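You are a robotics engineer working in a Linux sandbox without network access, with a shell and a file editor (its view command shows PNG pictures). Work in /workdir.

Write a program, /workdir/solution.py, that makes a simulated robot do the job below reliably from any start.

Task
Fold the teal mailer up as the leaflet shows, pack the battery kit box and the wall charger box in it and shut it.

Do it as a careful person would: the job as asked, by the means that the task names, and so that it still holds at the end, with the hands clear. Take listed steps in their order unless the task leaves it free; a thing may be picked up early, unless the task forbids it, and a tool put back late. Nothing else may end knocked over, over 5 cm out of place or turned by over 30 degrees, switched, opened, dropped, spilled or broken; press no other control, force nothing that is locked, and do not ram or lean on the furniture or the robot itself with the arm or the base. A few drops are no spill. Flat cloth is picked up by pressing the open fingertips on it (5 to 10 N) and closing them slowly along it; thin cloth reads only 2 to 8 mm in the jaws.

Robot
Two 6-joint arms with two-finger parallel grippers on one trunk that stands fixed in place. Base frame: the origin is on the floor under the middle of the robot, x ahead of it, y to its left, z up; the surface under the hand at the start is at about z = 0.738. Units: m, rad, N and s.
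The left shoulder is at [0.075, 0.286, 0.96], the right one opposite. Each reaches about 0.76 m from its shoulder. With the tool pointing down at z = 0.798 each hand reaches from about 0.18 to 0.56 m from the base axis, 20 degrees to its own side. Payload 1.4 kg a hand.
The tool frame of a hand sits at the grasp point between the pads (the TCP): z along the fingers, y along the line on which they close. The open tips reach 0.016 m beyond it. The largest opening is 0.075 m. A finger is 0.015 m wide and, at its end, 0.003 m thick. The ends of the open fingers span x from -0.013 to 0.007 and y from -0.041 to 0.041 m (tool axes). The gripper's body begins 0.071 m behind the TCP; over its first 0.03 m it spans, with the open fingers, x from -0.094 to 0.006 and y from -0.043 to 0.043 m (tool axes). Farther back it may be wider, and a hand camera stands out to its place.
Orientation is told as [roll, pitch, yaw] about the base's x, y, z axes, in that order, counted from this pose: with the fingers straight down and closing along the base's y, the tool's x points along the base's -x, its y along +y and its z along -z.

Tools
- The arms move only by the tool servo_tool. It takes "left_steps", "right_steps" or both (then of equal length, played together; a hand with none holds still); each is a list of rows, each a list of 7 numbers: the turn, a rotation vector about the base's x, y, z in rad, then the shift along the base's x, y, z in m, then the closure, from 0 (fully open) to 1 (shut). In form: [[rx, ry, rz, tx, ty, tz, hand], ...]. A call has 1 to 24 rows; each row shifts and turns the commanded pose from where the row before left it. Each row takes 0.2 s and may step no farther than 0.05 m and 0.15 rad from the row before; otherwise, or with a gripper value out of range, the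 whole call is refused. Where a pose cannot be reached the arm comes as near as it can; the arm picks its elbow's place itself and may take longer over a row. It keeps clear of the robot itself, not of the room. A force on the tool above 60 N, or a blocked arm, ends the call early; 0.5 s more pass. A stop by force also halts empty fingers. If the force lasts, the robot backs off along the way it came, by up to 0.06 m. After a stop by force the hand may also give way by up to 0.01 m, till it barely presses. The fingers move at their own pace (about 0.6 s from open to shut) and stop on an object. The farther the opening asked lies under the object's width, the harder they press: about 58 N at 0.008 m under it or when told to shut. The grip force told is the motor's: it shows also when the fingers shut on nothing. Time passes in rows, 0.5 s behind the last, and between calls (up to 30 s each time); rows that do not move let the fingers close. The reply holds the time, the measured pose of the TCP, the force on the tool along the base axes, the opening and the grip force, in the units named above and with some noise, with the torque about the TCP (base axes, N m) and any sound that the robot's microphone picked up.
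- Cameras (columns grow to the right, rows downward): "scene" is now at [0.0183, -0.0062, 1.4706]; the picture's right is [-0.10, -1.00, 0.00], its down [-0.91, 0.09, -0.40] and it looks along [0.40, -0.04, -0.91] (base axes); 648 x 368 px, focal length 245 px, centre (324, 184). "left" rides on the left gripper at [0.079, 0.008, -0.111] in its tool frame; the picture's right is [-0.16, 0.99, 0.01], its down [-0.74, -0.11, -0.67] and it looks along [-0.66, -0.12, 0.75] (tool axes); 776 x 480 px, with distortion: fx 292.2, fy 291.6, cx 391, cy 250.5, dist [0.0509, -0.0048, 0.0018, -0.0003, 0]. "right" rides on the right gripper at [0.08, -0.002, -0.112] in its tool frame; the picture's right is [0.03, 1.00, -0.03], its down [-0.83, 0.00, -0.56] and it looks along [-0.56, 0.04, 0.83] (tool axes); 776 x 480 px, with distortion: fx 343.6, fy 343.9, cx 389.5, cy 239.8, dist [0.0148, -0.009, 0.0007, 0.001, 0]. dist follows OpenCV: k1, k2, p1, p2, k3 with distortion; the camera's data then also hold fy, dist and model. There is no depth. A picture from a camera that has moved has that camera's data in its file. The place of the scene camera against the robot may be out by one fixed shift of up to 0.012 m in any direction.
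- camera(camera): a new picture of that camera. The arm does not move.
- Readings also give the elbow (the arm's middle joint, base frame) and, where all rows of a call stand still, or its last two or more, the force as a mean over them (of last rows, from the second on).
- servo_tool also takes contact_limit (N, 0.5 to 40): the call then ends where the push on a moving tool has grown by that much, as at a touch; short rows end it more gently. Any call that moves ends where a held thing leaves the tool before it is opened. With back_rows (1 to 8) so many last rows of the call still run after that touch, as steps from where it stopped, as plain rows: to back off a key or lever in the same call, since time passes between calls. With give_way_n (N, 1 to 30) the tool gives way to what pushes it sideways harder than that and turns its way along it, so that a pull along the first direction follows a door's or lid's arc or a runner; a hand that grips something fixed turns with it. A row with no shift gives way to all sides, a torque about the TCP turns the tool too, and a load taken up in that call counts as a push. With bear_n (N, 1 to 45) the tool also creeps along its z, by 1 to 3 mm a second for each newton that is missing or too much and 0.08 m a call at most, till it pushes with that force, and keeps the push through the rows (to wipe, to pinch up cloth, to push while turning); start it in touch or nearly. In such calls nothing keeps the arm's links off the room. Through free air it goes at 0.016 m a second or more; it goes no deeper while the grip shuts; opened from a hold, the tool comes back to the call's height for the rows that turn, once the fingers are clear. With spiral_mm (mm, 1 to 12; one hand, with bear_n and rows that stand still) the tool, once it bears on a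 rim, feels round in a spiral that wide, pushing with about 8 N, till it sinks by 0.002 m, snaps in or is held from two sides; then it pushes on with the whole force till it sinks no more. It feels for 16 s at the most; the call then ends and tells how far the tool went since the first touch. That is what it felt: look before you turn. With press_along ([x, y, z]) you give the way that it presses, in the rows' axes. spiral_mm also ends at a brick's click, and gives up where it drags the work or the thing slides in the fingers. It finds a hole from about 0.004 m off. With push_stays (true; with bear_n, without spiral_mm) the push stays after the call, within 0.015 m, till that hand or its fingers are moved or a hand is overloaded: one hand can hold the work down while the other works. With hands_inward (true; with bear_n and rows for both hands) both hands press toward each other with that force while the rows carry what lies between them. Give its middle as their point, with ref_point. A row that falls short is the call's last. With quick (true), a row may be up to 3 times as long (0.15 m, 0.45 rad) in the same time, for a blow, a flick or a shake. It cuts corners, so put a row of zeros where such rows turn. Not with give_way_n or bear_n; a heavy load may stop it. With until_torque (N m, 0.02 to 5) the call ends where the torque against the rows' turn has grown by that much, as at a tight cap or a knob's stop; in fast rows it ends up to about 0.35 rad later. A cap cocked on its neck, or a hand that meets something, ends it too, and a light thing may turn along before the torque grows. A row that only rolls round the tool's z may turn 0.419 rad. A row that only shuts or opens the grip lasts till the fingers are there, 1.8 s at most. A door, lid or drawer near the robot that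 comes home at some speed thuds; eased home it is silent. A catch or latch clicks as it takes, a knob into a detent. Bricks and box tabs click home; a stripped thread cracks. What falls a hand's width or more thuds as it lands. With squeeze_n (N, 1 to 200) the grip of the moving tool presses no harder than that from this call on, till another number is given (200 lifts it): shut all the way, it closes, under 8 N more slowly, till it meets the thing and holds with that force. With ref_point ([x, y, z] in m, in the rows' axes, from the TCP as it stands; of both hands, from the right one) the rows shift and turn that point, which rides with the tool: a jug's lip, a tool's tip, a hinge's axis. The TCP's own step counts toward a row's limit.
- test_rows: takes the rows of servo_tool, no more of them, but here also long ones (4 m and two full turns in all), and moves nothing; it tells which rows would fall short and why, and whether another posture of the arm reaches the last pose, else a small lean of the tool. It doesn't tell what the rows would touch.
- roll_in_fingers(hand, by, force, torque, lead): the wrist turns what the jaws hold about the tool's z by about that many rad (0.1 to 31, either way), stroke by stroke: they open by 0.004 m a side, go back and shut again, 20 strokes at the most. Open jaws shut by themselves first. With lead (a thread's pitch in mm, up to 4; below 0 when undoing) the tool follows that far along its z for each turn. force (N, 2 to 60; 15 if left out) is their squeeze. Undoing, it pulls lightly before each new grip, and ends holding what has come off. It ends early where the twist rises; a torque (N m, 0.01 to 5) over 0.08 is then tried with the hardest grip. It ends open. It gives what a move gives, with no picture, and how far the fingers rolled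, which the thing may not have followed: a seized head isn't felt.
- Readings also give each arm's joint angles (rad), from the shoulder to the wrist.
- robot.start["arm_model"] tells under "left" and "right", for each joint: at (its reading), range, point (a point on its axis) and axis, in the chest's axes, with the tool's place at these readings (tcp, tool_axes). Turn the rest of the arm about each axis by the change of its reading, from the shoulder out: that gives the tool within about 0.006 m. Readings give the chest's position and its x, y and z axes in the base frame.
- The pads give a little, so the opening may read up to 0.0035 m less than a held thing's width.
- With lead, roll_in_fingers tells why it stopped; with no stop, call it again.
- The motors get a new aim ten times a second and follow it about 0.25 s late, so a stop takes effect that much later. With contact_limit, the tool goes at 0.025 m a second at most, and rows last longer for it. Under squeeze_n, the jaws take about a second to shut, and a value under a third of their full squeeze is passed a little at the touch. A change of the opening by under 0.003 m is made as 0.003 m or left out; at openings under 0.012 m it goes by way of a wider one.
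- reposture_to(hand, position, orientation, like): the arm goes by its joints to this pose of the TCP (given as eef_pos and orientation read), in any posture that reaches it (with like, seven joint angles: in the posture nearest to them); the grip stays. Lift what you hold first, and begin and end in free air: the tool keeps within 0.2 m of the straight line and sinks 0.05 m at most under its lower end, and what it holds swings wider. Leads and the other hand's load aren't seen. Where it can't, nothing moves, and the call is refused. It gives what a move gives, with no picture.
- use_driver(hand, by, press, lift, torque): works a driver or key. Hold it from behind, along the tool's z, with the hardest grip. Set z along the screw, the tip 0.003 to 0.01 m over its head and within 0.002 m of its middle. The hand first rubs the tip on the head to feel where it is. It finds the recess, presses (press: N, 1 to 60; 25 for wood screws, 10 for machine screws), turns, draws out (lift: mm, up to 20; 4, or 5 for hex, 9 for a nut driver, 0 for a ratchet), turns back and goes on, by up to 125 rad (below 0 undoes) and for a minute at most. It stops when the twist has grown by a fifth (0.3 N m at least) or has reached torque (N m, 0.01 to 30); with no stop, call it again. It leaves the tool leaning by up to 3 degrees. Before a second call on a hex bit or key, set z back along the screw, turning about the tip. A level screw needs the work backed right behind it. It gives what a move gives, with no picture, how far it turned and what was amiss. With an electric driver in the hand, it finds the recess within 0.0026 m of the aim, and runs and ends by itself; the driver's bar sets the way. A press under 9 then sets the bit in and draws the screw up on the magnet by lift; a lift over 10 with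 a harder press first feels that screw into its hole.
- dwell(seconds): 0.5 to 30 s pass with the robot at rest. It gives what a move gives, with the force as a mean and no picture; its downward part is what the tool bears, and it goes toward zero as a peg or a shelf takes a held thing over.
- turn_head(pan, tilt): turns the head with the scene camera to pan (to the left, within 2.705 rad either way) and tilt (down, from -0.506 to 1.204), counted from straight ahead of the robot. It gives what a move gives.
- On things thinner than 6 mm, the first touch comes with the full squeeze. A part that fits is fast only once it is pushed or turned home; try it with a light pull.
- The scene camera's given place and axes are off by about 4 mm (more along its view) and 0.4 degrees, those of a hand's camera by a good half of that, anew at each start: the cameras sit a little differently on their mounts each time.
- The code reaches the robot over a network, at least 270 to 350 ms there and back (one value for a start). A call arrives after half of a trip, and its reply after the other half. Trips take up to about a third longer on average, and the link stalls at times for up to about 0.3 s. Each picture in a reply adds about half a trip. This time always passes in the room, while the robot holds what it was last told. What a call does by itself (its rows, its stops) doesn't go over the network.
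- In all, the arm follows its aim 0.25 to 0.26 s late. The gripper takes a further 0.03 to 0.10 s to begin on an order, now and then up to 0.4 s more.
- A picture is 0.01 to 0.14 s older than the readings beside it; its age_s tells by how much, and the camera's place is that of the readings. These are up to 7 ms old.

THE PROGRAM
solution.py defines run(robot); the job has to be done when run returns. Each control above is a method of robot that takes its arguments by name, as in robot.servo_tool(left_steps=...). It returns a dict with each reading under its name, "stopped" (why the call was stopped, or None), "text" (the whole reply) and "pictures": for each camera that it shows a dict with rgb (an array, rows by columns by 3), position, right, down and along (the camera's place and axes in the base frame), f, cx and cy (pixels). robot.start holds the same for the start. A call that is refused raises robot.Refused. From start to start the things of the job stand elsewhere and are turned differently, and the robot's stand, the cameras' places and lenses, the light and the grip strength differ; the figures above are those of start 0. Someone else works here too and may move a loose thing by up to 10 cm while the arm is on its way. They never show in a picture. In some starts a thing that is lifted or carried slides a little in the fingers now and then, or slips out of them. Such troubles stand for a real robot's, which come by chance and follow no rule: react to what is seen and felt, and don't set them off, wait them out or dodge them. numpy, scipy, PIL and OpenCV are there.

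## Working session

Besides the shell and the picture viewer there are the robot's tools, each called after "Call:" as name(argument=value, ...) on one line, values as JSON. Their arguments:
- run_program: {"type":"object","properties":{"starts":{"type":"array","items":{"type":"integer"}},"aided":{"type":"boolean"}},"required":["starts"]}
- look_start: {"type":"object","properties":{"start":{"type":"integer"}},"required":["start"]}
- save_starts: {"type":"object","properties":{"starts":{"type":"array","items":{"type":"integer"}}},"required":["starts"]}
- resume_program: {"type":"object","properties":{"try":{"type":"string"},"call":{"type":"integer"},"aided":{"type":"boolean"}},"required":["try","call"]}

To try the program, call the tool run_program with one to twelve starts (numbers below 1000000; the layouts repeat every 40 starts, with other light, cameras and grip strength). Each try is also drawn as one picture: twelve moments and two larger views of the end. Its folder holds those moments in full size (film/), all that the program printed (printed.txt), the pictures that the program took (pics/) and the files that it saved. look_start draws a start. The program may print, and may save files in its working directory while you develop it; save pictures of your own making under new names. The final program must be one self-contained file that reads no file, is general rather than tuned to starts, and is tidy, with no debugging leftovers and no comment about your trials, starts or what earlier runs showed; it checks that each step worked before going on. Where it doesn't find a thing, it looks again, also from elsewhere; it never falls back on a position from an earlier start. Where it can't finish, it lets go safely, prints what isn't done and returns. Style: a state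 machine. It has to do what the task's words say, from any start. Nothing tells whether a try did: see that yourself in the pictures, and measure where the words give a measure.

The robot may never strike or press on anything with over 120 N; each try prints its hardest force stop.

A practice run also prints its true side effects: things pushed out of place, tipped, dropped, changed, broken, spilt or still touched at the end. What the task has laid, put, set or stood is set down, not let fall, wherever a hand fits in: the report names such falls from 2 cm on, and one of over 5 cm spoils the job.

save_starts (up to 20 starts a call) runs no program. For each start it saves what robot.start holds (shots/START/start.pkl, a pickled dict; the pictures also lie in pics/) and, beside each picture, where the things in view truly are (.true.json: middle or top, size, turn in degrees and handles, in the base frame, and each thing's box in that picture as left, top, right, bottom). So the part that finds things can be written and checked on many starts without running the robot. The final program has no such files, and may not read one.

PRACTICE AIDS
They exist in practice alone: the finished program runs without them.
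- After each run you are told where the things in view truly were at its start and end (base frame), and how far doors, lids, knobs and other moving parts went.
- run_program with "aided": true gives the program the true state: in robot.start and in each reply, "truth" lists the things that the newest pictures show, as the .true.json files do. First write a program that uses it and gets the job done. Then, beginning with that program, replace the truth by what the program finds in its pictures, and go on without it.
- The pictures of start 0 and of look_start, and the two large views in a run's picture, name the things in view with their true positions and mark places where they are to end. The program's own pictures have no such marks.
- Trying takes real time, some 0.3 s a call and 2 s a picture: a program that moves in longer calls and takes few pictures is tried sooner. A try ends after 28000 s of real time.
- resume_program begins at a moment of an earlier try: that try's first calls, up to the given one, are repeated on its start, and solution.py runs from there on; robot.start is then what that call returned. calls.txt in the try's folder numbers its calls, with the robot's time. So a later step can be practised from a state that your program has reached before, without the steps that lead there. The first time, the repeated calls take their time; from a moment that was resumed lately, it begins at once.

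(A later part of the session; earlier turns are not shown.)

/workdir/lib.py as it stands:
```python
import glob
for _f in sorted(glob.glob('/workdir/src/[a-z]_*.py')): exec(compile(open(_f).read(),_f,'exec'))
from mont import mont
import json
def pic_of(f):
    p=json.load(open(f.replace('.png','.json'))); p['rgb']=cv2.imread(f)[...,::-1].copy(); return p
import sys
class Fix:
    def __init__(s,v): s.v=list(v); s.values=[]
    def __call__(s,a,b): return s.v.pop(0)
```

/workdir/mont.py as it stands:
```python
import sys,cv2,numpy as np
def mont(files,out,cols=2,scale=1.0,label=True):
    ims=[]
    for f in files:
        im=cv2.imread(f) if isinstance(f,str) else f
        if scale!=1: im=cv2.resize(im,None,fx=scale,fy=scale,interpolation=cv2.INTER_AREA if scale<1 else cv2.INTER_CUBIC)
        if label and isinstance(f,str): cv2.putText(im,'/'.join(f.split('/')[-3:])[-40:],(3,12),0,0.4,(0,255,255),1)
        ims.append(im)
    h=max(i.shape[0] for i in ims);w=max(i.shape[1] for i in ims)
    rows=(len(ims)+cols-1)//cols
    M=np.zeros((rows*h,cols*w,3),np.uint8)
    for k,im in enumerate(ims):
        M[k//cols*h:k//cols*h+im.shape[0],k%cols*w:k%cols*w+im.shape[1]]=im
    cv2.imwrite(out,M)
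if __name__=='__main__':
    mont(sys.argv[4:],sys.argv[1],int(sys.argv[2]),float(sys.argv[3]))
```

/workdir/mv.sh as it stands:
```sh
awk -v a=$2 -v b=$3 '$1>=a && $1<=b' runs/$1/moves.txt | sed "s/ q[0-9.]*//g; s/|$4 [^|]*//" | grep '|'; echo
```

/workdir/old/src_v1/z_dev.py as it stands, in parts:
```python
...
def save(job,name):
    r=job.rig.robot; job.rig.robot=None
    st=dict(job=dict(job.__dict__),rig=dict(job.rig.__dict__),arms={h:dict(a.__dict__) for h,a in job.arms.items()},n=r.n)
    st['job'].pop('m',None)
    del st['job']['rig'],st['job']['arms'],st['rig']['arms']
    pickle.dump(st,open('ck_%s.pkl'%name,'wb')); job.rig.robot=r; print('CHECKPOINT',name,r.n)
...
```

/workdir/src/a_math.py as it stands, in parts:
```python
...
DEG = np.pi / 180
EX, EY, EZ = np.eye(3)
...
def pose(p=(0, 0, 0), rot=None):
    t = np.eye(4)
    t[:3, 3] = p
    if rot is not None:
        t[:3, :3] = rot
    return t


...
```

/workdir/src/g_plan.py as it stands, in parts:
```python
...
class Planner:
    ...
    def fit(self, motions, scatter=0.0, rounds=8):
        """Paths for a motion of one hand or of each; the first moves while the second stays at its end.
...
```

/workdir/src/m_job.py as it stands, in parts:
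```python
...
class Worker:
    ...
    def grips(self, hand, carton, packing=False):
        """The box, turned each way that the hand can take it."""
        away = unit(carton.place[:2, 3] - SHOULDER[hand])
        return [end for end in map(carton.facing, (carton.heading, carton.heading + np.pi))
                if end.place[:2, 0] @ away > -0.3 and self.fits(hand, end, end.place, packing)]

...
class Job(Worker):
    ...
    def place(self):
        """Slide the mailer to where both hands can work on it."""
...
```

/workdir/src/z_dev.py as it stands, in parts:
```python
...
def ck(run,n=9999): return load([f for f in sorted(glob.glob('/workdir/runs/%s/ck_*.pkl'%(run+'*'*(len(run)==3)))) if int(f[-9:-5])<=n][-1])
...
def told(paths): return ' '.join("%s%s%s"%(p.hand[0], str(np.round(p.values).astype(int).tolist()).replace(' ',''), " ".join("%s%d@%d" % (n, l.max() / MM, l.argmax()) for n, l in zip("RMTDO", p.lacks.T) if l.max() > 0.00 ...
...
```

```bash
cd /workdir; cat src/m_job.py
```

```text
# ---------------------------------------------------------------- looking and handling

TABLE_ABOUT = 0.738


class Cramped(Trouble):
    """There is no room for a motion."""


class Moved(Trouble):
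    """A thing no longer lies where it was seen."""


def hidden_creases(m):
    """The creases that can hardly be seen under a side wall that is rolled over, or that the latched sides hold fast."""
    fast = ["front", "back", "left outer", "right outer"] if all(map(m.latched, HANDS)) else []
    return fast + [name for side in HANDS if m.angles[side + " outer"] > 30 for name in side_parts(side)[1 if m.rolled(side) else 3:]]


def doubts(m, changed=()):
    """How far the mailer may be off from what is known of it."""
    fast = [name for side in HANDS if m.latched(side) for name in (side + " outer", "front", "back")]
    fast += ["lid"] if m.angles["lid"] > 25 else []
    creases = [0.5 if name in hidden_creases(m) else 12 if name in changed else 1.5 if name in fast else 6 if m.angles[name] > 6 else 2
               for name in NAMES[1:]]
    return spread(0.008, 0.05, creases, tilt=0.1 if 3 < m.angles["back"] < 35 else 0.002)


def track_mailer(views, states):
    """Fit the mailer to pictures after a step that was to lead it through these states, and may have stopped short."""
    changed = [name for name in NAMES[1:] if np.ptp([state.angles[name] for state in states]) > 4]

    def best(guesses, *others):
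        return max([*others, *(Sighting(views, guess, doubts(guess, changed)) for guess in guesses)],
                   key=lambda seen: (max(seen.mailer.angles.values()) < 140, seen.score))

    def differ(a, b):
        return np.abs(a.stack - b.stack)[:, :3, :3].max() > 0.25 or np.abs(a.place - b.place)[:3, 3].max() > 0.015

    guesses = []
    for state in states[::-1]:
        rocked = [state.lying(), state.lying(state.angles["back"])] if 3 < state.angles["back"] < 70 else [state]
        guesses += [guess for guess in rocked if all(differ(guess, other) for other in guesses)]
    seen = best(guesses)
    for share, turn in ((0.5, 45), (0.35, 180)):
        if seen.share() < share:
            seen = best([search_mailer(views[-1], guess, turn) for guess in {states[0], states[-1]}], seen)
    for crease in NAMES[1:]:
        shares = [seen.share(name, unseen=crease not in changed) for name in NAMES if crease in (name, PANELS[name].parent)]
        if min(shares) < 0.4 and crease not in hidden_creases(seen.mailer):
            angle = seen.best_angle(crease)
            if abs(angle - seen.mailer.angles[crease]) > 7:
                seen = best([seen.mailer.bent({crease: angle})], seen)
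    if max(state.angles["lid"] for state in states) > 25:
        lid, likeness = lid_angle(seen)
        if likeness > 0.8:
            changed = ["flap"]
            return best([seen.mailer.bent({"lid": lid, "flap": flap, **wings}) for flap in (50, 70, 90, 105)
                         for wings in ({}, {side + " wing": 88 for side in HANDS})])
    return best([seen.mailer])


def pairs(m, motion, hold, hands=HANDS):
    return [{hand: partial(motion, m.lying()), OTHER[hand]: partial(hold, m)} for hand in hands]


def parts(paths, first, last):
    return {path.hand: path.stops[first:last] for path in paths}


class Worker:
    """Keeps track of the mailer and the boxes, and carries motions out."""

    def __init__(self, robot):
        self.rig = Rig(robot)
        self.arms = self.rig.arms
        self.planner = Planner(self.arms)
        self.things = self.planner.things
        self.mailer = None
        self.table = None
        self.calibrated_at = None
        self.handling = None
        self.holder = None
        self.folder = "left"
        self.passed = []
        self.latching = set()
        self.clicked = set()
        self.filled = False
        self.leeway = 0.005

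    @property
    def cartons(self):
        return [self.things[name] for name in CARTONS if name in self.things]

    def best_fit(self, choices, tries):
        """Paths for the choice of motions that fits the room best, and their lack of room."""
        fits = []
        for scatter in (0, 0.5, 0.7, 0.7)[:tries]:
            for motions in choices:
                fits.append(self.planner.fit(motions, scatter))
            paths, lack, _ = min(fits, key=lambda fit: fit[2])
            if lack < 0.004:
                break
        return paths, lack

    def plan(self, *choices, limit=0.016, tries=4):
        paths, lack = self.best_fit(choices, tries)
        if lack > limit:
            raise Cramped("there is no room for a motion")
        return paths

    def travel(self, goals, openings=None):
        """Bring the arms to these joint angles and openings, one after the other."""
        openings = {hand: arm.opening if arm.cargo else 0.0 for hand, arm in self.arms.items()} | (openings or {})

        def go(hand, q):
            arm = self.arms[hand]
            if np.allclose(q, arm.goal_q, atol=1e-3) and arm.opening == openings[hand]:
                return True
            room = self.planner.lacks(self.planner.bodies(hand, arm.goal_q, openings[hand]), self.mailer).max() < 0.002
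            for opening in dict.fromkeys([openings[hand]] * int(room) + [arm.opening]):
                route = self.planner.route(hand, q, opening, self.mailer)
                if route:
                    self.rig.open_to(hand, opening)
                    if not opening and not arm.cargo and arm.width > 0.0012:
                        raise Trouble("the fingers have caught something")
                    self.rig.swing({hand: route})
                    self.rig.open_to(hand, openings[hand])
                    return True
            return False

        waiting = [hand for hand, q in goals.items() if not go(hand, q)]
        if waiting and (waiting[1:] or len(goals) == 1) and not np.any(self.arms[OTHER[waiting[0]]].push):
            go(OTHER[waiting[0]], self.arms[OTHER[waiting[0]]].rest)
        if not all(go(hand, goals[hand]) for hand in waiting):
            raise Trouble("an arm finds no free way")

    def approach(self, paths):
        self.travel({path.hand: path.joints[0] for path in paths}, {path.hand: path.stops[0].opening for path in paths})

    def follow(self, path, first=1, last=None, holder=None):
        """Go along a part of a path; the holding hand braces against the push. Card that proves stiff is pushed harder."""
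        stops = path.stops[first:last]
        cuts = [0] + [k + 1 for k, stop in enumerate(stops[:-1]) if stop.exact or stop.then] + [len(stops)]
        for a, b in zip(cuts, cuts[1:]):
            moves, end = {path.hand: stops[a:b]}, stops[b - 1]
            if holder:
                held = holder.stops[-1]
                moves[holder.hand] = [replace(held, force=held.force - np.multiply(stop.force, [0.5, 0.5, 0]))
                                      for stop in stops[a:b]]
            self.passed += [stop.mailer for stop in stops[a:b]]
            self.rig.move(moves)
            if end.then:
                getattr(self.rig, end.then)(path.hand, end)
            elif end.exact and np.any(end.force):
                self.rig.press_on(path.hand)
                gain = np.linalg.norm(self.arms[path.hand].push) / np.linalg.norm(end.force)
                stops = [replace(stop, force=np.multiply(stop.force, gain)) for stop in stops]
            elif end.exact:
                self.rig.arrive(path.hand)

    def hold(self, holder):
        self.approach([holder])
        self.check_stayed()
        self.follow(holder)
        self.holder = holder.hand

    def let_go(self, holder):
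        self.holder = None
        self.rig.move({holder.hand: holder.stops[-2::-1]})

    def withdraw(self):
        """Let go and draw each hand back along its fingers, as far as there is room."""
        holder, self.holder = self.holder, None
        for hand in sorted(HANDS, key=lambda hand: hand == holder):
            self.rig.relax(None if hand == holder else holder)
            arm = self.arms[hand]
            ways = 0.3 * EZ - 0.8 * arm.goal[:3, 2], EZ + 0.1 * EX
            for back, way in product((0.11, 0.08, 0.05, 0.025), ways) if arm.tip[2, 3] < self.planner.table + 0.25 else ():
                stop = Stop(pose(back * way) @ arm.goal, arm.opening)
                q, miss = arm.solve(stop.pose, arm.goal_q)
                bodies, other = self.planner.bodies(hand, q, arm.opening), self.planner.bodies(OTHER[hand])
                if max(miss - 0.01, 0.015 - deck_gap(bodies[1]), self.planner.lack_between(bodies, other)) < 0.005:
                    self.rig.move({hand: [stop]})
                    break

    def find_blank(self):
        """Find the flat blank from the head; the level that it lies on tells how the head's camera sits."""
        for pan in (0.1, 0.5, -0.3):
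            self.rig.call("turn_head", pan=pan, tilt=1.05)
            view = self.rig.look("scene")
            view.cov = np.diag(np.repeat([0.002, 0.007], 3) ** 2)
            seen = Sighting([view], search_mailer(view, Mailer(pose([0.4, 0.1, TABLE_ABOUT]))), spread(0.01, 0.05, 0.1, 0.01))
            seen = Sighting([view], seen.mailer.lying(), spread(0.005, 0.02, 0.1, 0.01))
            if seen.share() > 0.55:
                self.rig.scene_fix = self.rig.scene_fix @ inv(view.pose) @ seen.cameras[0]
                view.pose = seen.cameras[0]
                self.mailer = Mailer(seen.mailer.lying().place)
                self.planner.table = self.mailer.place[2, 3] - HALF_CARD
                return view
        raise Trouble("the flat mailer is not to be seen")

    def calibrate(self):
        """Learn each arm's errors from how the flat blank looks in its camera."""
        for hand, arm in self.arms.items():
            for figures in SURVEY:
                paths, lack, _ = self.planner.fit({hand: partial(survey, self.mailer, *figures)})
                if lack > 0.005:
                    continue
                self.approach(paths)
                seen = Sighting([self.rig.look(hand)], self.mailer, spread(1e-5, 1e-5, 0.01, 1e-5, 1e-5))
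                if seen.counts[0] > 50 and seen.share() > 0.55:
                    arm.calibrate(seen.cameras[0], seen.cov[-6:, -6:])
            self.travel({hand: arm.rest})
            if len(arm.sightings) < 4:
                raise Trouble("a hand's camera does not find the mailer")
        self.calibrated_at = self.mailer.place

    def spot_cartons(self, views, sought=None):
        """Note where the boxes lie; gives the names of those that no view shows.

        Unless a box is sought, it only counts if it is seen clearly and near to where it was."""
        missing = []
        for name in CARTONS:
            known = name != sought and self.things.get(name)
            found = [(misfit, carton) for view in views
                     for misfit, carton in search_carton(view, name, self.mailer, self.planner.table)
                     if not known or (misfit < 0.25 and np.linalg.norm(gap(known.place, carton.place)[0]) < 0.16)]
            if found:
                self.things[name] = min(found, key=lambda pair: pair[0])[1]
            else:
                missing.append(name)
        return missing

    def seek(self, name):
        """Look for a box with the hands' cameras, first where it was last seen."""
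        spots = [self.things[name].place[:2, 3]] if name in self.things else []
        for x, y in spots + [(x, y) for y in (-0.15, -0.4, 0.1, 0.4) for x in (0.35, 0.55)]:
            hand = "right" if y < 0.15 else "left"
            with suppress(Trouble):
                self.approach(self.plan({hand: partial(look_at, self.mailer, np.array([x, y, self.planner.table]), 330, 70)}))
                if name not in self.spot_cartons([self.rig.look("scene"), self.rig.look(hand)], name):
                    self.handling = None
                    return
        raise Trouble(f"the {name} is not to be found")

    def see(self):
        """See how the mailer and the boxes are now."""
        views = [self.rig.look(name) for name in (*HANDS, "scene")]
        seen = track_mailer(views, [*self.passed, self.mailer])
        if seen.share() < 0.35:
            raise Trouble("the mailer does not look as it should")
        m = seen.mailer.lying(seen.mailer.tilt * (seen.mailer.tilt > 2))
        self.clicked |= self.latching if self.rig.clicks else set()
        for side in filter(m.rolled, HANDS):
            m = m.bent(dict(zip(side_parts(side), [90] * 5 if side in self.clicked else [88, 50, 105, 90, 90])))
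        self.clicked = set(filter(m.latched, HANDS))
        if self.clicked:
            upright = 86 + 2 * len(self.clicked)
            m = m.bent({"front": upright, "back": upright, "lid": m.angles["lid"] + m.angles["back"] - upright})
        self.mailer = Mailer(pose((self.planner.table + HALF_CARD - m.hinge[2]) * EZ) @ m.place, m.angles)
        if not self.filled:
            self.spot_cartons(views[::-1])

    def observe(self, expected=None):
        """Step back and look."""
        self.passed.insert(0, self.mailer)
        self.mailer = expected or self.mailer
        self.approach(self.plan({hand: partial(watch, self.mailer) for hand in HANDS}, limit=0.05))
        for hand in HANDS:
            self.rig.fix_aim(hand)
        self.see()
        self.passed = []

    def check_stayed(self):
        """Make sure that nobody has moved the mailer while the arms were on their way."""
        seen = Sighting([self.rig.look("scene")], self.mailer, doubts(self.mailer))
        shift, turn = gap(self.mailer.place, seen.mailer.place)
        if len(seen.fits) > 25 and (seen.share() < 0.35 or max(np.linalg.norm(shift), abs(turn[2]) / 8) > self.leeway):
            self.leeway += 0.003
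            raise Moved("the mailer has been moved")

    def begin(self, *choices):
        paths = self.plan(*choices)
        self.approach(paths[::-1])
        self.check_stayed()
        return paths

    def fold(self, motion, hold, hands):
        """One of these hands makes the motion while the other holds the mailer."""
        work, holder = self.plan(*pairs(self.mailer, motion, hold, hands))
        self.folder = work.hand
        self.hold(holder)
        self.mailer = holder.stops[-1].mailer
        self.approach([work])
        self.rig.clicks, self.latching = 0, {work.hand} if motion is fold_side else set()
        held = sum(stop.held for stop in work.stops)
        try:
            self.follow(work, last=held, holder=holder)
        finally:
            if motion is fold_side:
                self.passed.append(self.mailer.bent(dict(zip(side_parts(work.hand), SPRUNG_SIDE))))
            if motion is tuck_flap:
                self.passed.append(self.mailer.bent(MISSED_TUCK))
        self.let_go(holder)
        if work.stops[held:]:
            self.follow(work, held)
        self.observe(work.stops[-1].mailer)

    def flatten(self):
        """Tip the mailer back onto its base."""
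        holder, = self.plan(*({hand: partial(hold_base, self.mailer)} for hand in HANDS))
< truncated lines 315-362 >
...        if end.place[:2, 0] @ away > -0.3 and self.fits(hand, end, end.place, packing)]

    def beside(self, carton):
        return taken(self.mailer, [other for other in self.cartons if other is not carton])

    def carry(self, name, goals_for):
        """Carry a box to the first that suits of a hand's goals; a box that can't be gripped is drawn nearer instead."""
        carton, gripped = self.things[name], False
        distance = {hand: np.linalg.norm(carton.place[:2, 3] - SHOULDER[hand]) for hand in HANDS}
        for hand in sorted(HANDS, key=lambda hand: distance[hand] + 0.1 * SIDE[hand]):
            if stretch(hand, spot_of(carton)[None])[0] > 0.11:
                continue
            self.travel({OTHER[hand]: self.arms[OTHER[hand]].rest})
            ends = self.grips(hand, carton)
            gripped |= bool(ends)
            for goal in goals_for(hand) if ends else ():
                packing = self.mailer.contains(goal[:3, 3])
                for end in ends:
                    if self.fits(hand, end, goal, packing):
                        self.handling, self.things[name] = name, end
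                        self.move_carton(hand, name, partial(shift_carton, self.mailer, goal, packing))
                        return self.seek(name)
        hand = min(HANDS, key=distance.get)
        if gripped and distance[hand] < 0.45:
            raise Cramped(f"the {name} can't be carried to its place")
        self.travel({OTHER[hand]: self.arms[OTHER[hand]].rest})
        motion, goal = draw_carton, nearer_spot(carton, hand, self.table, self.beside(carton))
        if carton.place[0, 3] < 0.26:
            motion, goal = nudge_carton, pose((0.28 - carton.place[0, 3]) * EX) @ carton.place
        self.handling = name
        self.follow(self.reach_carton(hand, name, partial(motion, self.mailer, goal)))
        self.things[name] = replace(carton, place=goal)
        return self.seek(name)

    def move_carton(self, hand, name, motion):
        rig, arm = self.rig, self.arms[hand]
        path = self.reach_carton(hand, name, motion)
        over, _, around, above, there = path.stops
        self.follow(path, last=3)
        carton = self.things[name]
        rig.clasp(hand, carton.size[1] / MM)
        arm.cargo = replace(self.things.pop(name), place=inv(around.pose) @ carton.place)
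        try:
            rig.move({hand: [replace(over, opening=arm.opening)]})
            self.travel({hand: path.joints[3]})
            rig.settle([hand])
            self.check_stayed()
        except Trouble:
            if arm.grip > 0.8:
                self.travel({hand: path.joints[0]})
                self.set_down(hand, around, over)
            raise
        else:
            self.set_down(hand, there, above)
        finally:
            if arm.cargo:
                self.things[name], arm.cargo = replace(carton, place=pose([*arm.tip[:2, 3], self.table.z])), None

    def set_down(self, hand, there, above):
        rig, arm = self.rig, self.arms[hand]
        rig.move({hand: [there.shifted(0.012 * EZ, opening=arm.opening)]})
        rig.settle([hand])
        rig.move({hand: [there.shifted(-0.001 * EZ, opening=arm.opening, speed=0.03)]})
        carton, arm.cargo = arm.cargo, None
        self.things[carton.name] = replace(carton, place=there.pose @ carton.place)
        rig.open_to(hand, there.opening)
        rig.move({hand: [above]}, squeeze_n=200)


# ---------------------------------------------------------------- the job

class Stuck(Exception):
    """A step has been tried too often."""


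class Job(Worker):
    """A state machine. Each state checks its step against what was last seen and names the next state;
    after anything is done to the mailer, the checks begin again from the first."""

    def __init__(self, robot):
        super().__init__(robot)
        self.tries = Counter()
        self.state = "survey"

    def count(self, step, most=6):
        self.tries[step] += 1
        if self.tries[step] > most:
            raise Stuck(f"{step} did not work")

    def attempt(self, motion, hold, side=None):
        """Try a fold; where either hand may do it and it has failed twice, the hands swap their parts if they can."""
        step, hands = f"{side or ''} {motion.__name__}".strip().replace("_", " "), [side] if side else HANDS
        self.count(step)
        if not side and self.tries[step] in (3, 5):
            swapped = [OTHER[self.folder]]
            hands = swapped if self.best_fit(pairs(self.mailer, motion, hold, swapped), 2)[1] < 0.006 else hands
        with self.needing_room():
            self.fold(motion, hold, hands)
        return "clear"

    @contextmanager
    def needing_room(self):
        """A step that finds no room gets the mailer moved elsewhere."""
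        self.tries["sliding the mailer"] = 0
        try:
            yield
        except Cramped:
            self.shun_spot(10)
            raise

    def shun_spot(self, weight):
        self.table.snags[self.mailer.flat][tuple(spot_of(self.mailer))] += weight

    def choose_spot(self):
        """The best spot for the mailer; while it is flat, the first folds are planned there beforehand."""
        m, snags = self.mailer.lying(), self.table.snags[True]
        while (spot := tuple(best_spot(m, self.table))) not in snags and m.flat and len(snags) < 20:
            boxes, there = {name: self.things.pop(name) for name in CARTONS}, Mailer(m.place).at(*spot)
            lack = max(self.best_fit(choices, 1)[1] for choices in (pairs(there, lift_front, hold_back_middle),
                                                                    pairs(there.tipped(8), raise_front, hold_back)))
            snags[spot] = np.clip((lack - 0.005) / 0.002, 0, 4) ** 2
            self.things.update(boxes)
        return np.array(spot)

    def packing_goals(self, carton, side, hand):
        """The box's place in the mailer or, if the hand can't take it at the slant for that, places where it can."""
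        if self.grips(hand, carton, True):
            return [self.mailer.place @ pose([0.002, side * (0.06 - carton.size[1] / 2), HALF_CARD])]
        spots = parking_spots(carton, hand, self.table, taken(self.mailer, []) - 0.08, self.beside(carton))
        return (spot for spot in spots if self.grips(hand, replace(carton, place=spot), True))

    def survey(self):
        self.count("finding the things")
        self.rig.swing({hand: [arm.rest] for hand, arm in self.arms.items()})
        view = self.find_blank()
        missing = self.spot_cartons([view])
        self.calibrate()
        for name in missing:
            self.seek(name)
        self.table = self.things["surroundings"] = Table(view, self.mailer, self.cartons)
        return "clear"

    def clear(self):
        """Put the boxes out of the way of the folding."""
        if all(map(self.mailer.latched, HANDS)):
            return "finish" if self.mailer.closed else "place"
        zone = working_zone(self.mailer, self.table, self.choose_spot())
        for carton in sorted(self.cartons, key=lambda carton: carton.place[0, 3]):
            spots = partial(parking_spots, carton, table=self.table, zone=zone, others=self.beside(carton))
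            now, best = crowding(carton, [spot_of(carton), spot_of(replace(carton, place=spots("right")[0]))], zone)
            step = f"moving the {carton.name} aside"
            if now > best + (0.04 if self.tries[step] else 0.005) and self.tries[step] < 6:
                self.count(step)
                self.carry(carton.name, spots)
                return "clear"
        return "place"

    def place(self):
        """Slide the mailer to where both hands can work on it."""
        m = self.mailer.lying()
        spot = self.choose_spot()
        now, best = awkwardness(m, self.table, np.array([spot_of(m), spot]))
        slides, off = self.tries["sliding the mailer"], np.linalg.norm((spot - spot_of(m)) * [1, 0.6, 0.15])
        fragile = (self.mailer.tilt > (10 if m.flat else 4) or m.tucked
                   or (self.filled and m.angles["lid"] > 25 and not self.tries["tuck flap"]))
        if now > best + 2 + slides ** 2 and off > 0.008 + 0.003 * slides and slides < 5 and not fragile:
            self.count("sliding the mailer")
            self.slide_mailer(spot)
            return "clear"
        if max(m.angles.values()) < 4 and np.linalg.norm(gap(self.calibrated_at, m.place)[0]) > 0.08:
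            self.travel({hand: arm.rest for hand, arm in self.arms.items()})
            self.mailer = Mailer(m.place)
            self.calibrate()
        return "walls"

    def walls(self):
        angles = self.mailer.angles
        if angles["back"] < 3 and angles["front"] < 25:
            side = "left" if self.mailer.heading < 0 else "right"
            bent = [side for side in (side, OTHER[side]) if angles[side + " front ear"] > 6]
            if not bent and 2 * self.tries["lift front"] > self.tries[side + " lift ear"]:
                return self.attempt(lift_ear, hold_inside, side)
            return self.attempt(lift_front, hold_back_middle, *bent[:1])
        if self.mailer.flat:
            self.attempt(raise_front, hold_back)
            # A lid that stays down may lie under the leaflet's edge.
            self.table.margin += 0.012 * (self.mailer.angles["back"] < 12 and self.mailer.angles["front"] > 25)
            return "clear"
        if self.mailer.tilt > 4 and (angles["back"] >= 35 or self.tries["laying the base flat"] < 2):
            self.count("laying the base flat")
            if self.tries["laying the base flat"] == 2:
                self.slide_mailer(spot_of(self.mailer.lying()) - 0.02 * EX)
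            else:
                self.flatten()
            return "clear"
        if angles["back"] < 35:
            return self.attempt(raise_back, hold_base)
        for wall, motion, hold in (("back", crease_back, hold_side), ("front", crease_front, hold_side)):
            if angles[wall] < 82 - 5 * self.tries["crease " + wall] and max(angles[f"{side} {wall} ear"] for side in HANDS) < 45:
                return self.attempt(motion, hold)
        return "ears"

    def ears(self):
        for side in HANDS:
            for ear, motion in ((" back ear", crease_back_ear), (" front ear", twist_front_ear)):
                if self.mailer.angles[side + ear] < 66 and self.mailer.angles[side + " outer"] < 20:
                    return self.attempt(motion, hold_side, side)
        return "sides"

    def sides(self):
        m = self.mailer
        tries = {side: self.tries[side + " fold side"] for side in HANDS if not m.latched(side)}
        if len(tries) == 1 and m.angles["lid"] > 3 + 2 * sum(self.tries[side + " lean lid"] for side in HANDS):
            return self.attempt(lean_lid, hold_wall, *tries)
        for side in tries:
            outer, top, inner = (m.angles[name] for name in side_parts(side)[:3])
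            edge = m.point(side + " inner", 0, SIDE[side] * 250)[2] - m.place[2, 3]
            if edge < 0.015 + 0.003 * (tries[side] - self.tries[side + " lift side"] // 2) and outer < 30:
                return self.attempt(lift_side, hold_inside, side)
            if outer < 32 and top + inner > 60:
                return self.attempt(pull_side, hold_inside, side)
        for side in tries:
            for wall, motion in (("front", stand_front), ("back", stand_back)):
                if len(tries) == 2 and m.angles[wall] < 80 - 8 * max(0, self.tries["stand " + wall] - tries[side]):
                    return self.attempt(motion, hold_inside)
            return self.attempt(fold_side, hold_inside, side)
        return "flaps" if self.filled else "pack"

    def pack(self):
        m = self.mailer
        near, far = sorted(self.cartons, key=lambda carton: np.linalg.norm(gap(carton.place, m.place)[0]))
        for carton, other in ((near, far), (far, near)):
            if not m.contains(carton.points(FLANKS)):
                self.count(f"packing the {carton.name}", 8)
                mine, others = (apply(inv(m.place), box.place[:3, 3])[1] for box in (carton, other))
                side = np.sign(mine * (not m.contains(other.place[:3, 3])) - others)
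                with self.needing_room():
                    self.carry(carton.name, partial(self.packing_goals, carton, side))
                return "clear"
        self.filled = True
        for carton in self.cartons:
            del self.things[carton.name]
        return "flaps"

    def flaps(self):
        angles = self.mailer.angles
        if angles["lid"] < 25:
            for side in HANDS:
                if angles[side + " wing"] < 38:
                    return self.attempt(twist_wing, hold_wall, side)
            if angles["flap"] < 72 - 7 * self.tries["twist flap"]:
                return self.attempt(twist_flap, hold_wall)
        return "shut"

    def shut(self):
        m = self.mailer
        if m.angles["lid"] < 25:
            self.count("leading the wings in")
            paths = self.begin({hand: partial(lead_wings, m) for hand in HANDS})
            self.passed += [stop.mailer for stop in paths[0].stops]
            self.rig.move(parts(paths, 1, 2))
            self.rig.settle(HANDS)
            self.rig.move(parts(paths, 2, None))
            self.observe(paths[0].stops[-1].mailer.bent({"lid": 45}))
            return "clear"
        if m.tucked:
            self.count("pressing the lid shut")
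            path, = self.begin(*({hand: partial(press_lid, m)} for hand in HANDS))
            self.follow(path)
            self.observe(path.stops[-1].mailer)
            return "clear"
        if m.angles["lid"] > 58:
            return self.attempt(lift_lid, hold_rim)
        slack = m.angles["flap"] < 64 - 12 * (self.tries["crease flap"] > self.tries["tuck flap"])
        return self.attempt(crease_flap if slack else tuck_flap, hold_rim)

    def recover(self):
        """Let go, step back and look again."""
        self.count("recovering", 24)
        self.withdraw()
        if not self.table:
            return "survey"
        with suppress(Trouble):
            self.see()
        self.observe()
        if self.handling:
            self.seek(self.handling)
        return "clear"

    def finish(self):
        self.travel({hand: arm.rest for hand, arm in self.arms.items()})
        return "done"

    def give_up(self):
        with suppress(Trouble):
            self.withdraw()
            if self.mailer:
                self.finish()
        return "done"

    def step(self):
        try:
            self.state = getattr(self, self.state)()
        except Stuck as why:
            print(f"Not done: {why}, so the mailer is not folded, packed and shut.")
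            self.state = "give_up"
        except Trouble as why:
            print(f"In state {self.state}: {why}")
            self.state = "recover"


def run(robot):
    job = Job(robot)
    while job.state != "done":
        job.step()
```

```bash
cd /workdir; sed -n 313,365p src/m_job.py; awk '$1>=160 && $1<=230' runs/197_start154/calls.txt | cut -c1-140 | head -5; sh mv.sh 197_start154 158 200 l | cut -c1-150
```

```text
        """Tip the mailer back onto its base."""
        holder, = self.plan(*({hand: partial(hold_base, self.mailer)} for hand in HANDS))
        self.hold(holder)
        self.let_go(holder)
        self.observe(self.mailer.lying())

    def slide_mailer(self, spot):
        m = self.mailer.lying()
        move = spot - spot_of(m)
        way = sliding_way(m, self.table, spot_of(m) + move / max(1, abs(move[2]) / (50 * DEG)))
        if m.angles["lid"] > 25 and self.filled:
            holds = [dict.fromkeys(HANDS, hold_rim)]
        elif any(map(m.latched, HANDS)):
            holds = [{hand: hold_wall} for hand in filter(m.latched, HANDS)]
        elif m.angles["front"] > 25:
            holds = [{hand: hold_front} for hand in HANDS]
            way = [now.lying(self.mailer.tilt) for now in way]
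        else:
            holds = [dict.fromkeys(HANDS, partial(hold_corner, diagonal)) for diagonal in (1, -1)]
        paths = self.begin(*({hand: partial(drag, hold, way) for hand, hold in choice.items()} for choice in holds))
        self.passed += way
        self.rig.move(parts(paths, 1, 2))
        self.rig.settle([path.hand for path in paths], 0.002, 2)
        self.rig.move(parts(paths, 2, 4))
        self.rig.slide(parts(paths, 4, -4))
        self.rig.move(parts(paths, -4, None))
        self.observe(way[-1])

    def reach_carton(self, hand, name, motion):
        """Bring the hand over a box and look at it from there; gives the path for where the box truly lies."""
        for _ in range(3):
            guess = self.things[name]
            path, = self.plan({hand: partial(motion, guess)}, tries=1)
            self.approach([path])
            found, misfit = fit_carton(self.rig.look(hand), guess, self.mailer)
            if misfit > 0.55:
                break
            self.things[name] = found = found.facing(guess.heading)
            if np.linalg.norm((spot_of(found) - spot_of(guess))[:2]) < 0.012 and np.cos(found.heading - guess.heading) > 0.98:
                return self.plan({hand: partial(motion, found)}, tries=1)[0]
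        raise Moved(f"the {name} has been moved")

    def fits(self, hand, carton, goal, packing):
        return self.planner.fit({hand: partial(shift_carton, self.mailer, goal, packing, carton)})[1] < 0.006

    def grips(self, hand, carton, packing=False):
        """The box, turned each way that the hand can take it."""
        away = unit(carton.place[:2, 3] - SHOULDER[hand])
        return [end for end in map(carton.facing, (carton.heading, carton.heading + np.pi))
                if end.place[:2, 0] @ away > -0.3 and self.fits(hand, end, end.place, packing)]

    def beside(self, carton):
        return taken(self.mailer, [other for other in self.cartons if other is not carton])
160 275.0 s servo_tool
161 276.4 s servo_tool
162 278.0 s servo_tool
163 281.6 s servo_tool
164 285.1 s servo_tool
159 |r -66,-543,4 e1.3,-0.7,0.5 F0,-0,0 p0,0,0 w54.0
161 |r -63,-542,41 e4.1,0.0,1.3 F-0,-1,-1 p0,0,0 w64.0
170 |r 171,-309,36 e1.7,-2.2,-2.8 F-5,-1,1 p0,0,0 w74.5
174 |r 167,-306,10 e-2.6,1.0,2.5 F-1,-1,2 p0,0,0 w74.5
182 |r 177,-309,28 e8.1,-3.6,4.7 F-0,-1,6 p0,0,0 w52.4
184 |r 178,-308,27 e9.1,-3.1,21.8 F-6,-2,10 p0,0,0 w52.4
```

View /workdir/runs/197_start154/film.png

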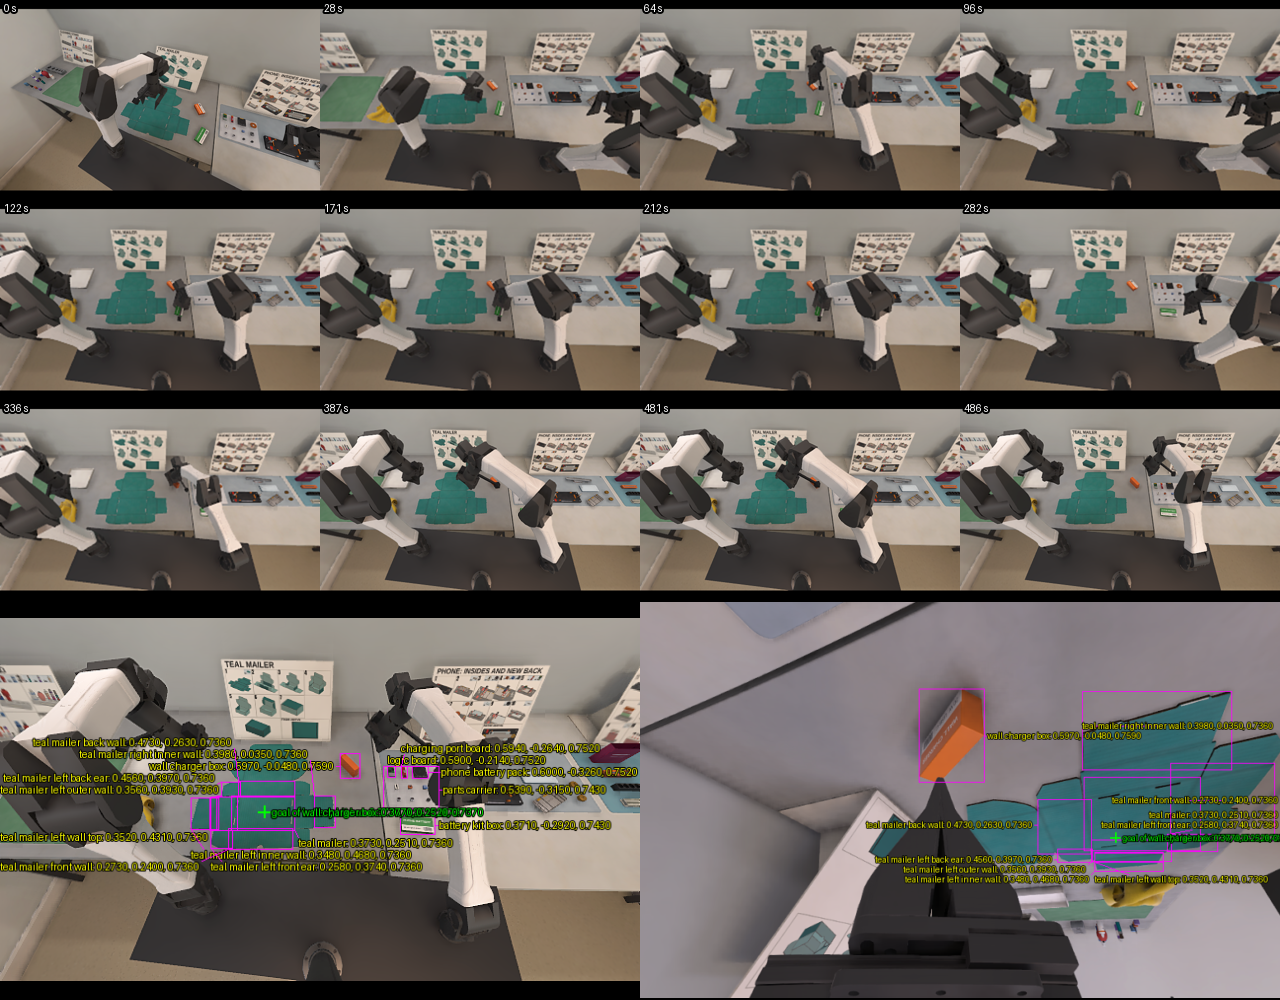

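```bash
cd /workdir; ls runs/197_start154/pics/*.png | xargs -n1 basename | tr '\n' ' '; echo; awk '$1>=166 && $1<=186' runs/197_start154/calls.txt | tr '\n' ';'; echo; awk '$1>=166 && $1<=186' runs/197_start154/moves.txt | cut -c1-200; echo; awk '$1>=39 && $1<=149' runs/195_start154/moves.txt | sed 's/|l [^|]*//' | cut -c1-120; cat src/z_dev.py | head -120
```

```text
057_right.png 143_right.png 171_right.png 187_scene.png 199_scene.png 200_right.png 203_right.png 218_right.png 258_left.png 259_right.png 260_scene.png 264_left.png 265_right.png 266_scene.png 268_scene.png 269_right.png 273_right.png 275_right.png 277_right.png 322_left.png 323_right.png 324_scene.png 329_left.png 330_right.png 331_scene.png 333_scene.png 334_right.png 
166 285.9 s camera;167 288.8 s servo_tool;168 292.7 s servo_tool;169 293.1 s camera;170 294.7 s servo_tool;171 296.0 s servo_tool;172 297.1 s servo_tool;173 298.1 s servo_tool;174 299.8 s servo_tool;175 300.9 s servo_tool;176 301.9 s servo_tool;177 303.3 s servo_tool;178 304.6 s servo_tool;179 306.2 s servo_tool;180 307.5 s servo_tool;181 309.8 s servo_tool;182 314.5 s servo_tool;183 314.8 s camera;184 316.5 s servo_tool;185 317.7 s servo_tool;186 319.4 s servo_tool;
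170 |r 171,-309,36 e1.7,-2.2,-2.8 F-5,-1,1 p0,0,0 w74.5 q0.53
174 |r 167,-306,10 e-2.6,1.0,2.5 F-1,-1,2 p0,0,0 w74.5 q0.65
182 |r 177,-309,28 e8.1,-3.6,4.7 F-0,-1,6 p0,0,0 w52.4 q0.57
184 |r 178,-308,27 e9.1,-3.1,21.8 F-6,-2,10 p0,0,0 w52.4 q0.57

43 |r -31,-344,38 e-0.6,-0.9,1.0 F0,0,1 p0,0,0 w75.0 q1.79
45 |r -31,-343,5 e-0.1,0.2,0.7 F-0,-0,0 p0,0,0 w75.0 q1.82
61 |r -32,-343,52 e-1.5,0.0,-2.6 F-0,0,-2 p0,0,0 w54.0 q1.78
67 |r -71,-542,17 e-3.9,0.6,0.3 F0,1,1 p0,0,0 w54.0 q2.09
69 |r -65,-542,5 e2.2,0.3,0.7 F0,1,1 p0,0,0 w54.0 q2.09
71 |r -64,-542,41 e3.0,0.2,0.8 F-1,0,-2 p0,0,0 w64.0 q2.06
80 |r 170,-308,37 e0.5,-1.9,-2.3 F-6,-3,-0 p0,0,0 w75.0 q0.57
84 |r 160,-307,7 e-9.0,-0.7,0.2 F-7,-3,5 p0,0,0 w74.8 q0.59
91 |r 194,-298,65 e24.1,8.6,7.3 F1,-1,0 p0,0,0 w49.9 q0.41
96 |r -63,-665,17 e-1.4,0.5,-1.8 F-1,0,2 p0,0,0 w49.9 q1.98
99 |r -60,-665,5 e1.6,0.7,-0.8 F-1,-1,1 p0,0,0 w49.9 q1.99
101 |r -56,-665,43 e6.0,-0.1,1.3 F0,-1,-3 p0,0,0 w58.9 q1.96
110 |r 173,-309,32 e-4.3,-0.4,-6.8 F-0,-0,1 p0,0,0 w74.8 q0.67
114 |r 177,-309,9 e-0.1,-0.5,2.3 F-0,1,1 p0,0,0 w74.8 q0.72
135 |r 180,-308,54 e2.5,1.0,-3.2 F0,-0,-2 p0,0,0 w45.9 q0.61
139 |r -65,-663,17 e-3.1,2.9,-2.5 F1,1,1 p0,0,0 w45.9 q2.00
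142 |r -62,-668,8 e-0.1,-2.3,1.7 F1,0,1 p0,0,0 w45.9 q2.01
144 |r -58,-669,45 e3.3,-3.4,2.6 F-1,0,-1 p0,0,0 w58.9 q1.98

import pickle, time, os, traceback, glob, hashlib
np.set_printoptions(precision=1, suppress=True, linewidth=200)
TRUE={n:'teal mailer '+{'front':'front wall','back':'back wall','flap':'tuck flap'}.get(n,n.replace('wing','lid wing').replace('outer','outer wall').replace('inner','inner wall').replace('top','wall top')) for n in PANELS if n!='base'}
SHORT={n:{'lid':'lid','flap':'flap'}.get(n,''.join(w[0] if w in HANDS else w[0].upper() for w in n.split())) for n in TRUE}
def log(*a,end='\n'):
    with open('log.txt','a') as f: f.write(' '.join(map(str,a))+end)
def key_of(r): return hashlib.md5(repr([r.get(k) for k in ('left_eef_pos','right_eef_pos','left_joint angles','right_joint angles','left_force')]).encode()).hexdigest()[:8]
class Spy:
    def __init__(s, robot, n=0):
        s.r=robot; s.n=n; s.start=robot.start; s.Refused=robot.Refused; s.truth={}; s.note(robot.start); s.last=robot.start; s.t=0
    def note(s, r):
        for t in r.get('truth') or []: s.truth[t['name']]=t; t['n']=s.n
        s.t=r.get('time_s',0)
    def __getattr__(s, name):
        f=getattr(s.r,name)
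        def g(**k):
            s.n+=1; r=f(**k); s.last=r
            if name=='camera': s.note(r)
            for l in r['text'].split('\n'):
                if not any(l.startswith(p) for p in ('left_','right_','time_s','chest','head pan','left joints','right joints','taken','stops so far')): log('   [%d] %s'%(s.n,l[:110]))
            return r
        return g
def plain(o):
    if isinstance(o,Spy): return None
    if isinstance(o,Counter): return o
    if isinstance(o,dict): return {k:plain(v) for k,v in o.items()}
    if isinstance(o,list): return [plain(v) for v in o]
    if isinstance(o,View): return ('__view__',o.name,dict(rgb=o.rgb,f=o.focal[0],fy=o.focal[1],cx=o.centre[0]+.5,cy=o.centre[1]+.5,dist=o.dist,position=o.pose[:3,3],right=o.pose[:3,0],down=o.pose[:3,1],along=o.pose[:3,2]),o.cov,np.packbits(o.free))
    if type(o).__name__ in ('Job','Rig','Arm','Planner','Mailer','Carton','Table'): return ('__obj__',type(o).__name__,plain(o.__dict__))
    return o
def rich(o):
    if isinstance(o,Counter): return o
    if isinstance(o,dict): return {k:rich(v) for k,v in o.items()}
    if isinstance(o,list): return [rich(v) for v in o]
    if isinstance(o,tuple) and o and isinstance(o[0],str):
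        if o[0]=='__obj__':
            c=globals()[o[1]]; x=c.__new__(c); x.__dict__.update(rich(o[2])); return Mailer(x.place,x.angles) if c is Mailer else x
        if o[0]=='__view__':
            v=View(o[1],o[2]); v.cov=o[3]; v.free=np.unpackbits(o[4])[:v.free.size].reshape(v.free.shape); return v
    return o
def load(path,robot=None):
    n,st=pickle.load(open(path,'rb')); job=rich(st)
    job.arms=job.planner.arms=job.rig.arms; job.things=job.planner.things
    job.rig.robot=Spy(robot,n) if robot else None
    job.__dict__.setdefault('clicked',set()); job.__dict__.setdefault('latching',set()); job.__dict__.setdefault('holder',None); job.__dict__.setdefault('folder','left'); job.__dict__.setdefault('filled',False); job.__dict__.setdefault('leeway',0.005)
    if job.table and not isinstance(job.table.__dict__.get('snags'),dict): job.table.snags={True:Counter(),False:Counter()}
    return job
def ck(run,n=9999): return load([f for f in sorted(glob.glob('/workdir/runs/%s/ck_*.pkl'%(run+'*'*(len(run)==3)))) if int(f[-9:-5])<=n][-1])
def fm(v,k=1000,p=0): return ','.join('%.*f'%(p,x*k) for x in v)
def told(paths): return ' '.join("%s%s%s"%(p.hand[0], str(np.round(p.values).astype(int).tolist()).replace(' ',''), " ".join("%s%d@%d" % (n, l.max() / MM, l.argmax()) for n, l in zip("RMTDO", p.lacks.T) if l.max() > 0.003)) for p in paths)
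def hook(cls,name):
    def deco(f):
        old=getattr(cls,name); setattr(cls,name,lambda *a,**k:f(old,*a,**k))
    return deco
@hook(Picks,'__init__')
def _(old,s,*a): old(s,*a); Picks.last=s
@hook(Path,'__init__')
def _(old,s,*a): old(s,*a); s.values=Picks.last.values
def instrument(job):
    S=job.rig.robot; G=globals(); G['print']=log; tr=track_mailer
    def track(views,states):
        t0=time.process_time(); seen=tr(views,states); before,expected=states[0],states[-1]; m=seen.mailer; T={n:S.truth[t]['now'] for n,t in TRUE.items() if t in S.truth and S.truth[t]['n']>S.n-3}
        pickle.dump(plain(dict(views=views,states=list(states),true=T)),open('sight_%04d.pkl'%S.n,'wb'))
        log(' %d saw %.2f'%(S.n,seen.share()),'@%s/%.1f'%(fm(m.place[:2,3]),m.heading/DEG) if np.linalg.norm((spot_of(m)-spot_of(before))*[1,1,.1])>.003 else '','tilt%.1f'%(np.arccos(m.place[2,2])/DEG) if m.place[2,2]<.9997 else '',
            *['%s=%.0f%s'%(SHORT[n],a,'(%.0f)'%T[n] if abs(T.get(n,a)-a)>3 else '') for n,a in m.angles.items() if abs(a-before.angles[n])>4 or abs(a-expected.angles[n])>8 or abs(T.get(n,a)-a)>6],'%.0fs'%(time.process_time()-t0))
        return seen
    G['track_mailer']=track
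    @hook(Worker,'plan')
    def _(old,s,*c,**k):
        t=time.process_time(); name=next(iter(c[0].values())).func.__name__; lim=k.pop('limit',None); p=old(s,*c,limit=9,**k); l=s.planner.lacks_of(p); b=l[-len(p[0].stops):]
        if name not in ('watch','look_at','shift_carton') or l.max()>0.004: log('%d PLAN'%S.n,name,told(p),'B%d@%d'%(b.max()/MM,b.argmax()) if b.max()>.003 else '','%.0fs'%(time.process_time()-t))
        if l.max()>(lim or old.__kwdefaults__['limit']): raise Cramped("there is no room for a motion")
        return p
    @hook(Rig,'move')
    def _(old,s,paths,**k):
        if STEP and WATCH[0]<=S.n<WATCH[1] and len(next(iter(paths.values())))>1:
            for i in range(len(next(iter(paths.values())))): s.move({h:p[i:i+1] for h,p in paths.items()},**k)
            return
        try: old(s,paths,**k)
        finally:
            B=inv(job.mailer.lying().place)
            with open('moves.txt','a') as f: f.write('%d'%S.n+''.join(' |%s %s e%s F%s p%s w%.1f q%.2f'%(h[0],fm((B@a.tip)[:3,3]),fm(B[:3,:3]@gap(a.goal,a.tip)[0],p=1),fm(B[:3,:3]@a.force,1),fm(B[:3,:3]@a.push,1),a.width*1000,a.q[2]) for h,a in s.arms.items() if h in paths or np.any(a.push))+'\n')
        if WATCH[0]<=S.n<WATCH[1]:
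            for c in WATCH[2:]: s.look(c)
            t=S.truth.get('teal mailer back wall'); log('   %d true'%S.n,'@%s/%.0f'%(fm(t['pivot']),np.arctan2(t['axis'][0],-t['axis'][1])/DEG) if t and t['n']>S.n-3 else '',*['%s=%.0f'%(SHORT[n],S.truth[t]['now']) for n,t in TRUE.items() if t in S.truth and S.truth[t]['n']>S.n-3 and abs(S.truth[t]['now']-job.mailer.angles[n])>3])
    @hook(Worker,'spot_cartons')
    def _(old,s,*a):
        was=dict(s.things); r=old(s,*a)
        for c in s.cartons:
            if c.name not in was or np.linalg.norm(gap(c.place,was[c.name].place)[0])>0.006 or abs(np.sin(c.heading-was[c.name].heading))>0.1: log('  box',c.name[0],fm(c.place[:2,3]),'%.0f'%(c.heading/DEG),'was %s %.0f'%(fm(was[c.name].place[:2,3]),was[c.name].heading/DEG) if c.name in was else '')
        return r
    @hook(Arm,'calibrate')
    def _(old,s,*a): s.fit=old(s,*a)
    @hook(Worker,'calibrate')
    def _(old,s):
        old(s); log('cal',*[np.round(a.fit,1) for a in s.arms.values()])
WATCH=(0,0); UNTIL=lambda job:False; SETUP=lambda job:None
def run(robot):
    if robot.start.get('time_s',9)>1:
        f=glob.glob('/workdir/runs/%s/ck_%04d*.pkl'%FROM) or glob.glob('/workdir/runs/%s*/ck_%04d*.pkl'%FROM)
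        job=load(f[-1],robot); log('resumed',f[-1])
    else: job=Job(Spy(robot))
    instrument(job); S=job.rig.robot; saved=S.n; t0=time.time(); r0=job.tries['recovering']
    try:
        SETUP(job)
        while job.state!='done' and not UNTIL(job) and job.tries['recovering']<r0+MOST:
            job.step()
            if S.n>saved:
                saved=S.n; pickle.dump((S.n,plain(job)),open('ck_%04d_.pkl'%S.n,'wb'))
    except Exception: log(traceback.format_exc()[-900:])
    log('END',job.state,S.n,'real %.0f cpu %.0f'%(time.time()-t0,time.process_time()))
MOST=4; STEP=False
```

```bash
cd /workdir; python3 - <<'E'
from PIL import Image
ims=[Image.open(f'runs/197_start154/pics/{n}_right.png') for n in (203,218)]
o=Image.new('RGB',(1552,480)); o.paste(ims[0],(0,0)); o.paste(ims[1],(776,0)); o.save('tmp/a.png')
E
python3 - <<'E'
from lib import *
j=ck('197_start154',166)
c=j.things['wall charger box']; print(c.size*1000, c.place[:3,3]*1000, c.heading/DEG)
for end in j.grips('right',c):
    p,l,_=j.planner.fit({'right':partial(shift_carton,j.mailer,pose([0.4,-0.42,j.table.z],rot(-np.pi/2*EZ)) if 'rot' in globals() else end.place,False,end)})
    print(end.heading/DEG,told(p),l,[np.round(q[2],2) for q in p[0].joints]); print(p[0].stops[2].pose.round(3).tolist())
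E
grep -n "def stretch" -A8 src/*.py; sed -n 1,200p src/g_plan.py | grep -n "def lacks_of" -A40
```

```text
[84.8 46.6 26.1] [591.5 -34.1 728.8] 39.965156102550075
39.965156102550075 r[29] -0.007688818200371881 [np.float64(0.62), np.float64(0.66), np.float64(0.71), np.float64(0.66), np.float64(0.71)]
[[-0.671, -0.642, 0.371, 0.592], [-0.562, 0.766, 0.311, -0.034], [-0.484, 0.0, -0.875, 0.738], [0.0, 0.0, 0.0, 1.0]]
src/i_room.py:99:def stretch(hand, spots):
src/i_room.py-100-    """How far a box at each spot lies beyond where the hand grips it with ease."""
src/i_room.py-101-    x, y = (spots[:, :2] - SHOULDER[hand]).T
src/i_room.py-102-    return np.hypot(x, y) - 0.46 - 0.1 * np.cos(spots[:, 2] - np.arctan2(y, x)) ** 2
src/i_room.py-103-
src/i_room.py-104-
src/i_room.py-105-def parking_spots(carton, hand, table, zone, others):
src/i_room.py-106-    """Places for a box outside the working zone, the best first."""
src/i_room.py-107-    spots = all_spots(np.arange(0.22, 0.62, 0.02), SIDE[hand] * np.arange(-0.1, 0.7, 0.02), range(-90, 91, 30))
78:    def lacks_of(self, paths, only=None):
79-        """All lacks of the paths, the last being those of the still hand at each stop of the moving one."""
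80-        work, holder = paths[0], paths[-1]
81-        still = holder.bodies[-1] if paths[1:] else self.bodies(OTHER[work.hand])
82-        paired = paths[1:] and len(work.stops) == len(holder.stops)
83-        between = np.full(len(work.stops), -1.0)
84-        for k in range(sum(stop.held for stop in work.stops)) if only is None else only:
85-            stop = work.stops[k]
86-            between[k] = self.lack_between(work.bodies[k], holder.bodies[k] if paired else still) + 0.0005 * np.hypot(*stop.force[:2])
87-            if paths[1:] and not paired:
88-                between[k] = max(between[k], self.lacks(still, stop.mailer, holder.stops[-1].touch)[0])
89-        return np.concatenate([path.lacks.ravel() for path in paths] + [between])
90-
91-    def fit(self, motions, scatter=0.0, rounds=8):
92-        """Paths for a motion of one hand or of each; the first moves while the second stays at its end.
93-
94-        Gives the paths, the largest lack of room or reach in m, and a cost."""
95-        def traced(x):
96-            paths = [self.trace(*motion, x[owner == k]) for k, motion in enumerate(motions.items())]
97-            return paths, self.lacks_of(paths)
98-
99-        def misfit(x, lacks):
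100-            return np.r_[np.maximum(lacks, 0) / 0.0015, x]
101-
102-        counts = []
103-        for hand, motion in motions.items():
104-            motion(picks := Picks(), hand)
105-            counts.append(len(picks.values))
106-        owner = np.repeat(range(len(counts)), counts)
107-        x = self.random.normal(0, scatter, len(owner))
108-        paths, lacks = traced(x)
109-        for _ in range(rounds):
110-            if lacks.max() < 0.001:
111-                break
112-            now, slopes = misfit(x, lacks), []
113-            pairs = np.flatnonzero(lacks[-len(paths[0].stops):] > -0.001)
114-            for k, step in zip(owner, 0.05 * np.eye(len(x))):
115-                path, near = paths[k], list(paths)
116-                only = {*np.flatnonzero(path.lacks.max(1) > -0.001), *np.minimum(pairs, len(path.stops) - 1), len(path.stops) - 1}
117-                near[k] = self.trace(path.hand, motions[path.hand], (x + step)[owner == k], path, only)
118-                slopes.append((misfit(x + step, self.lacks_of(near, pairs)) - now) / 0.05)
```

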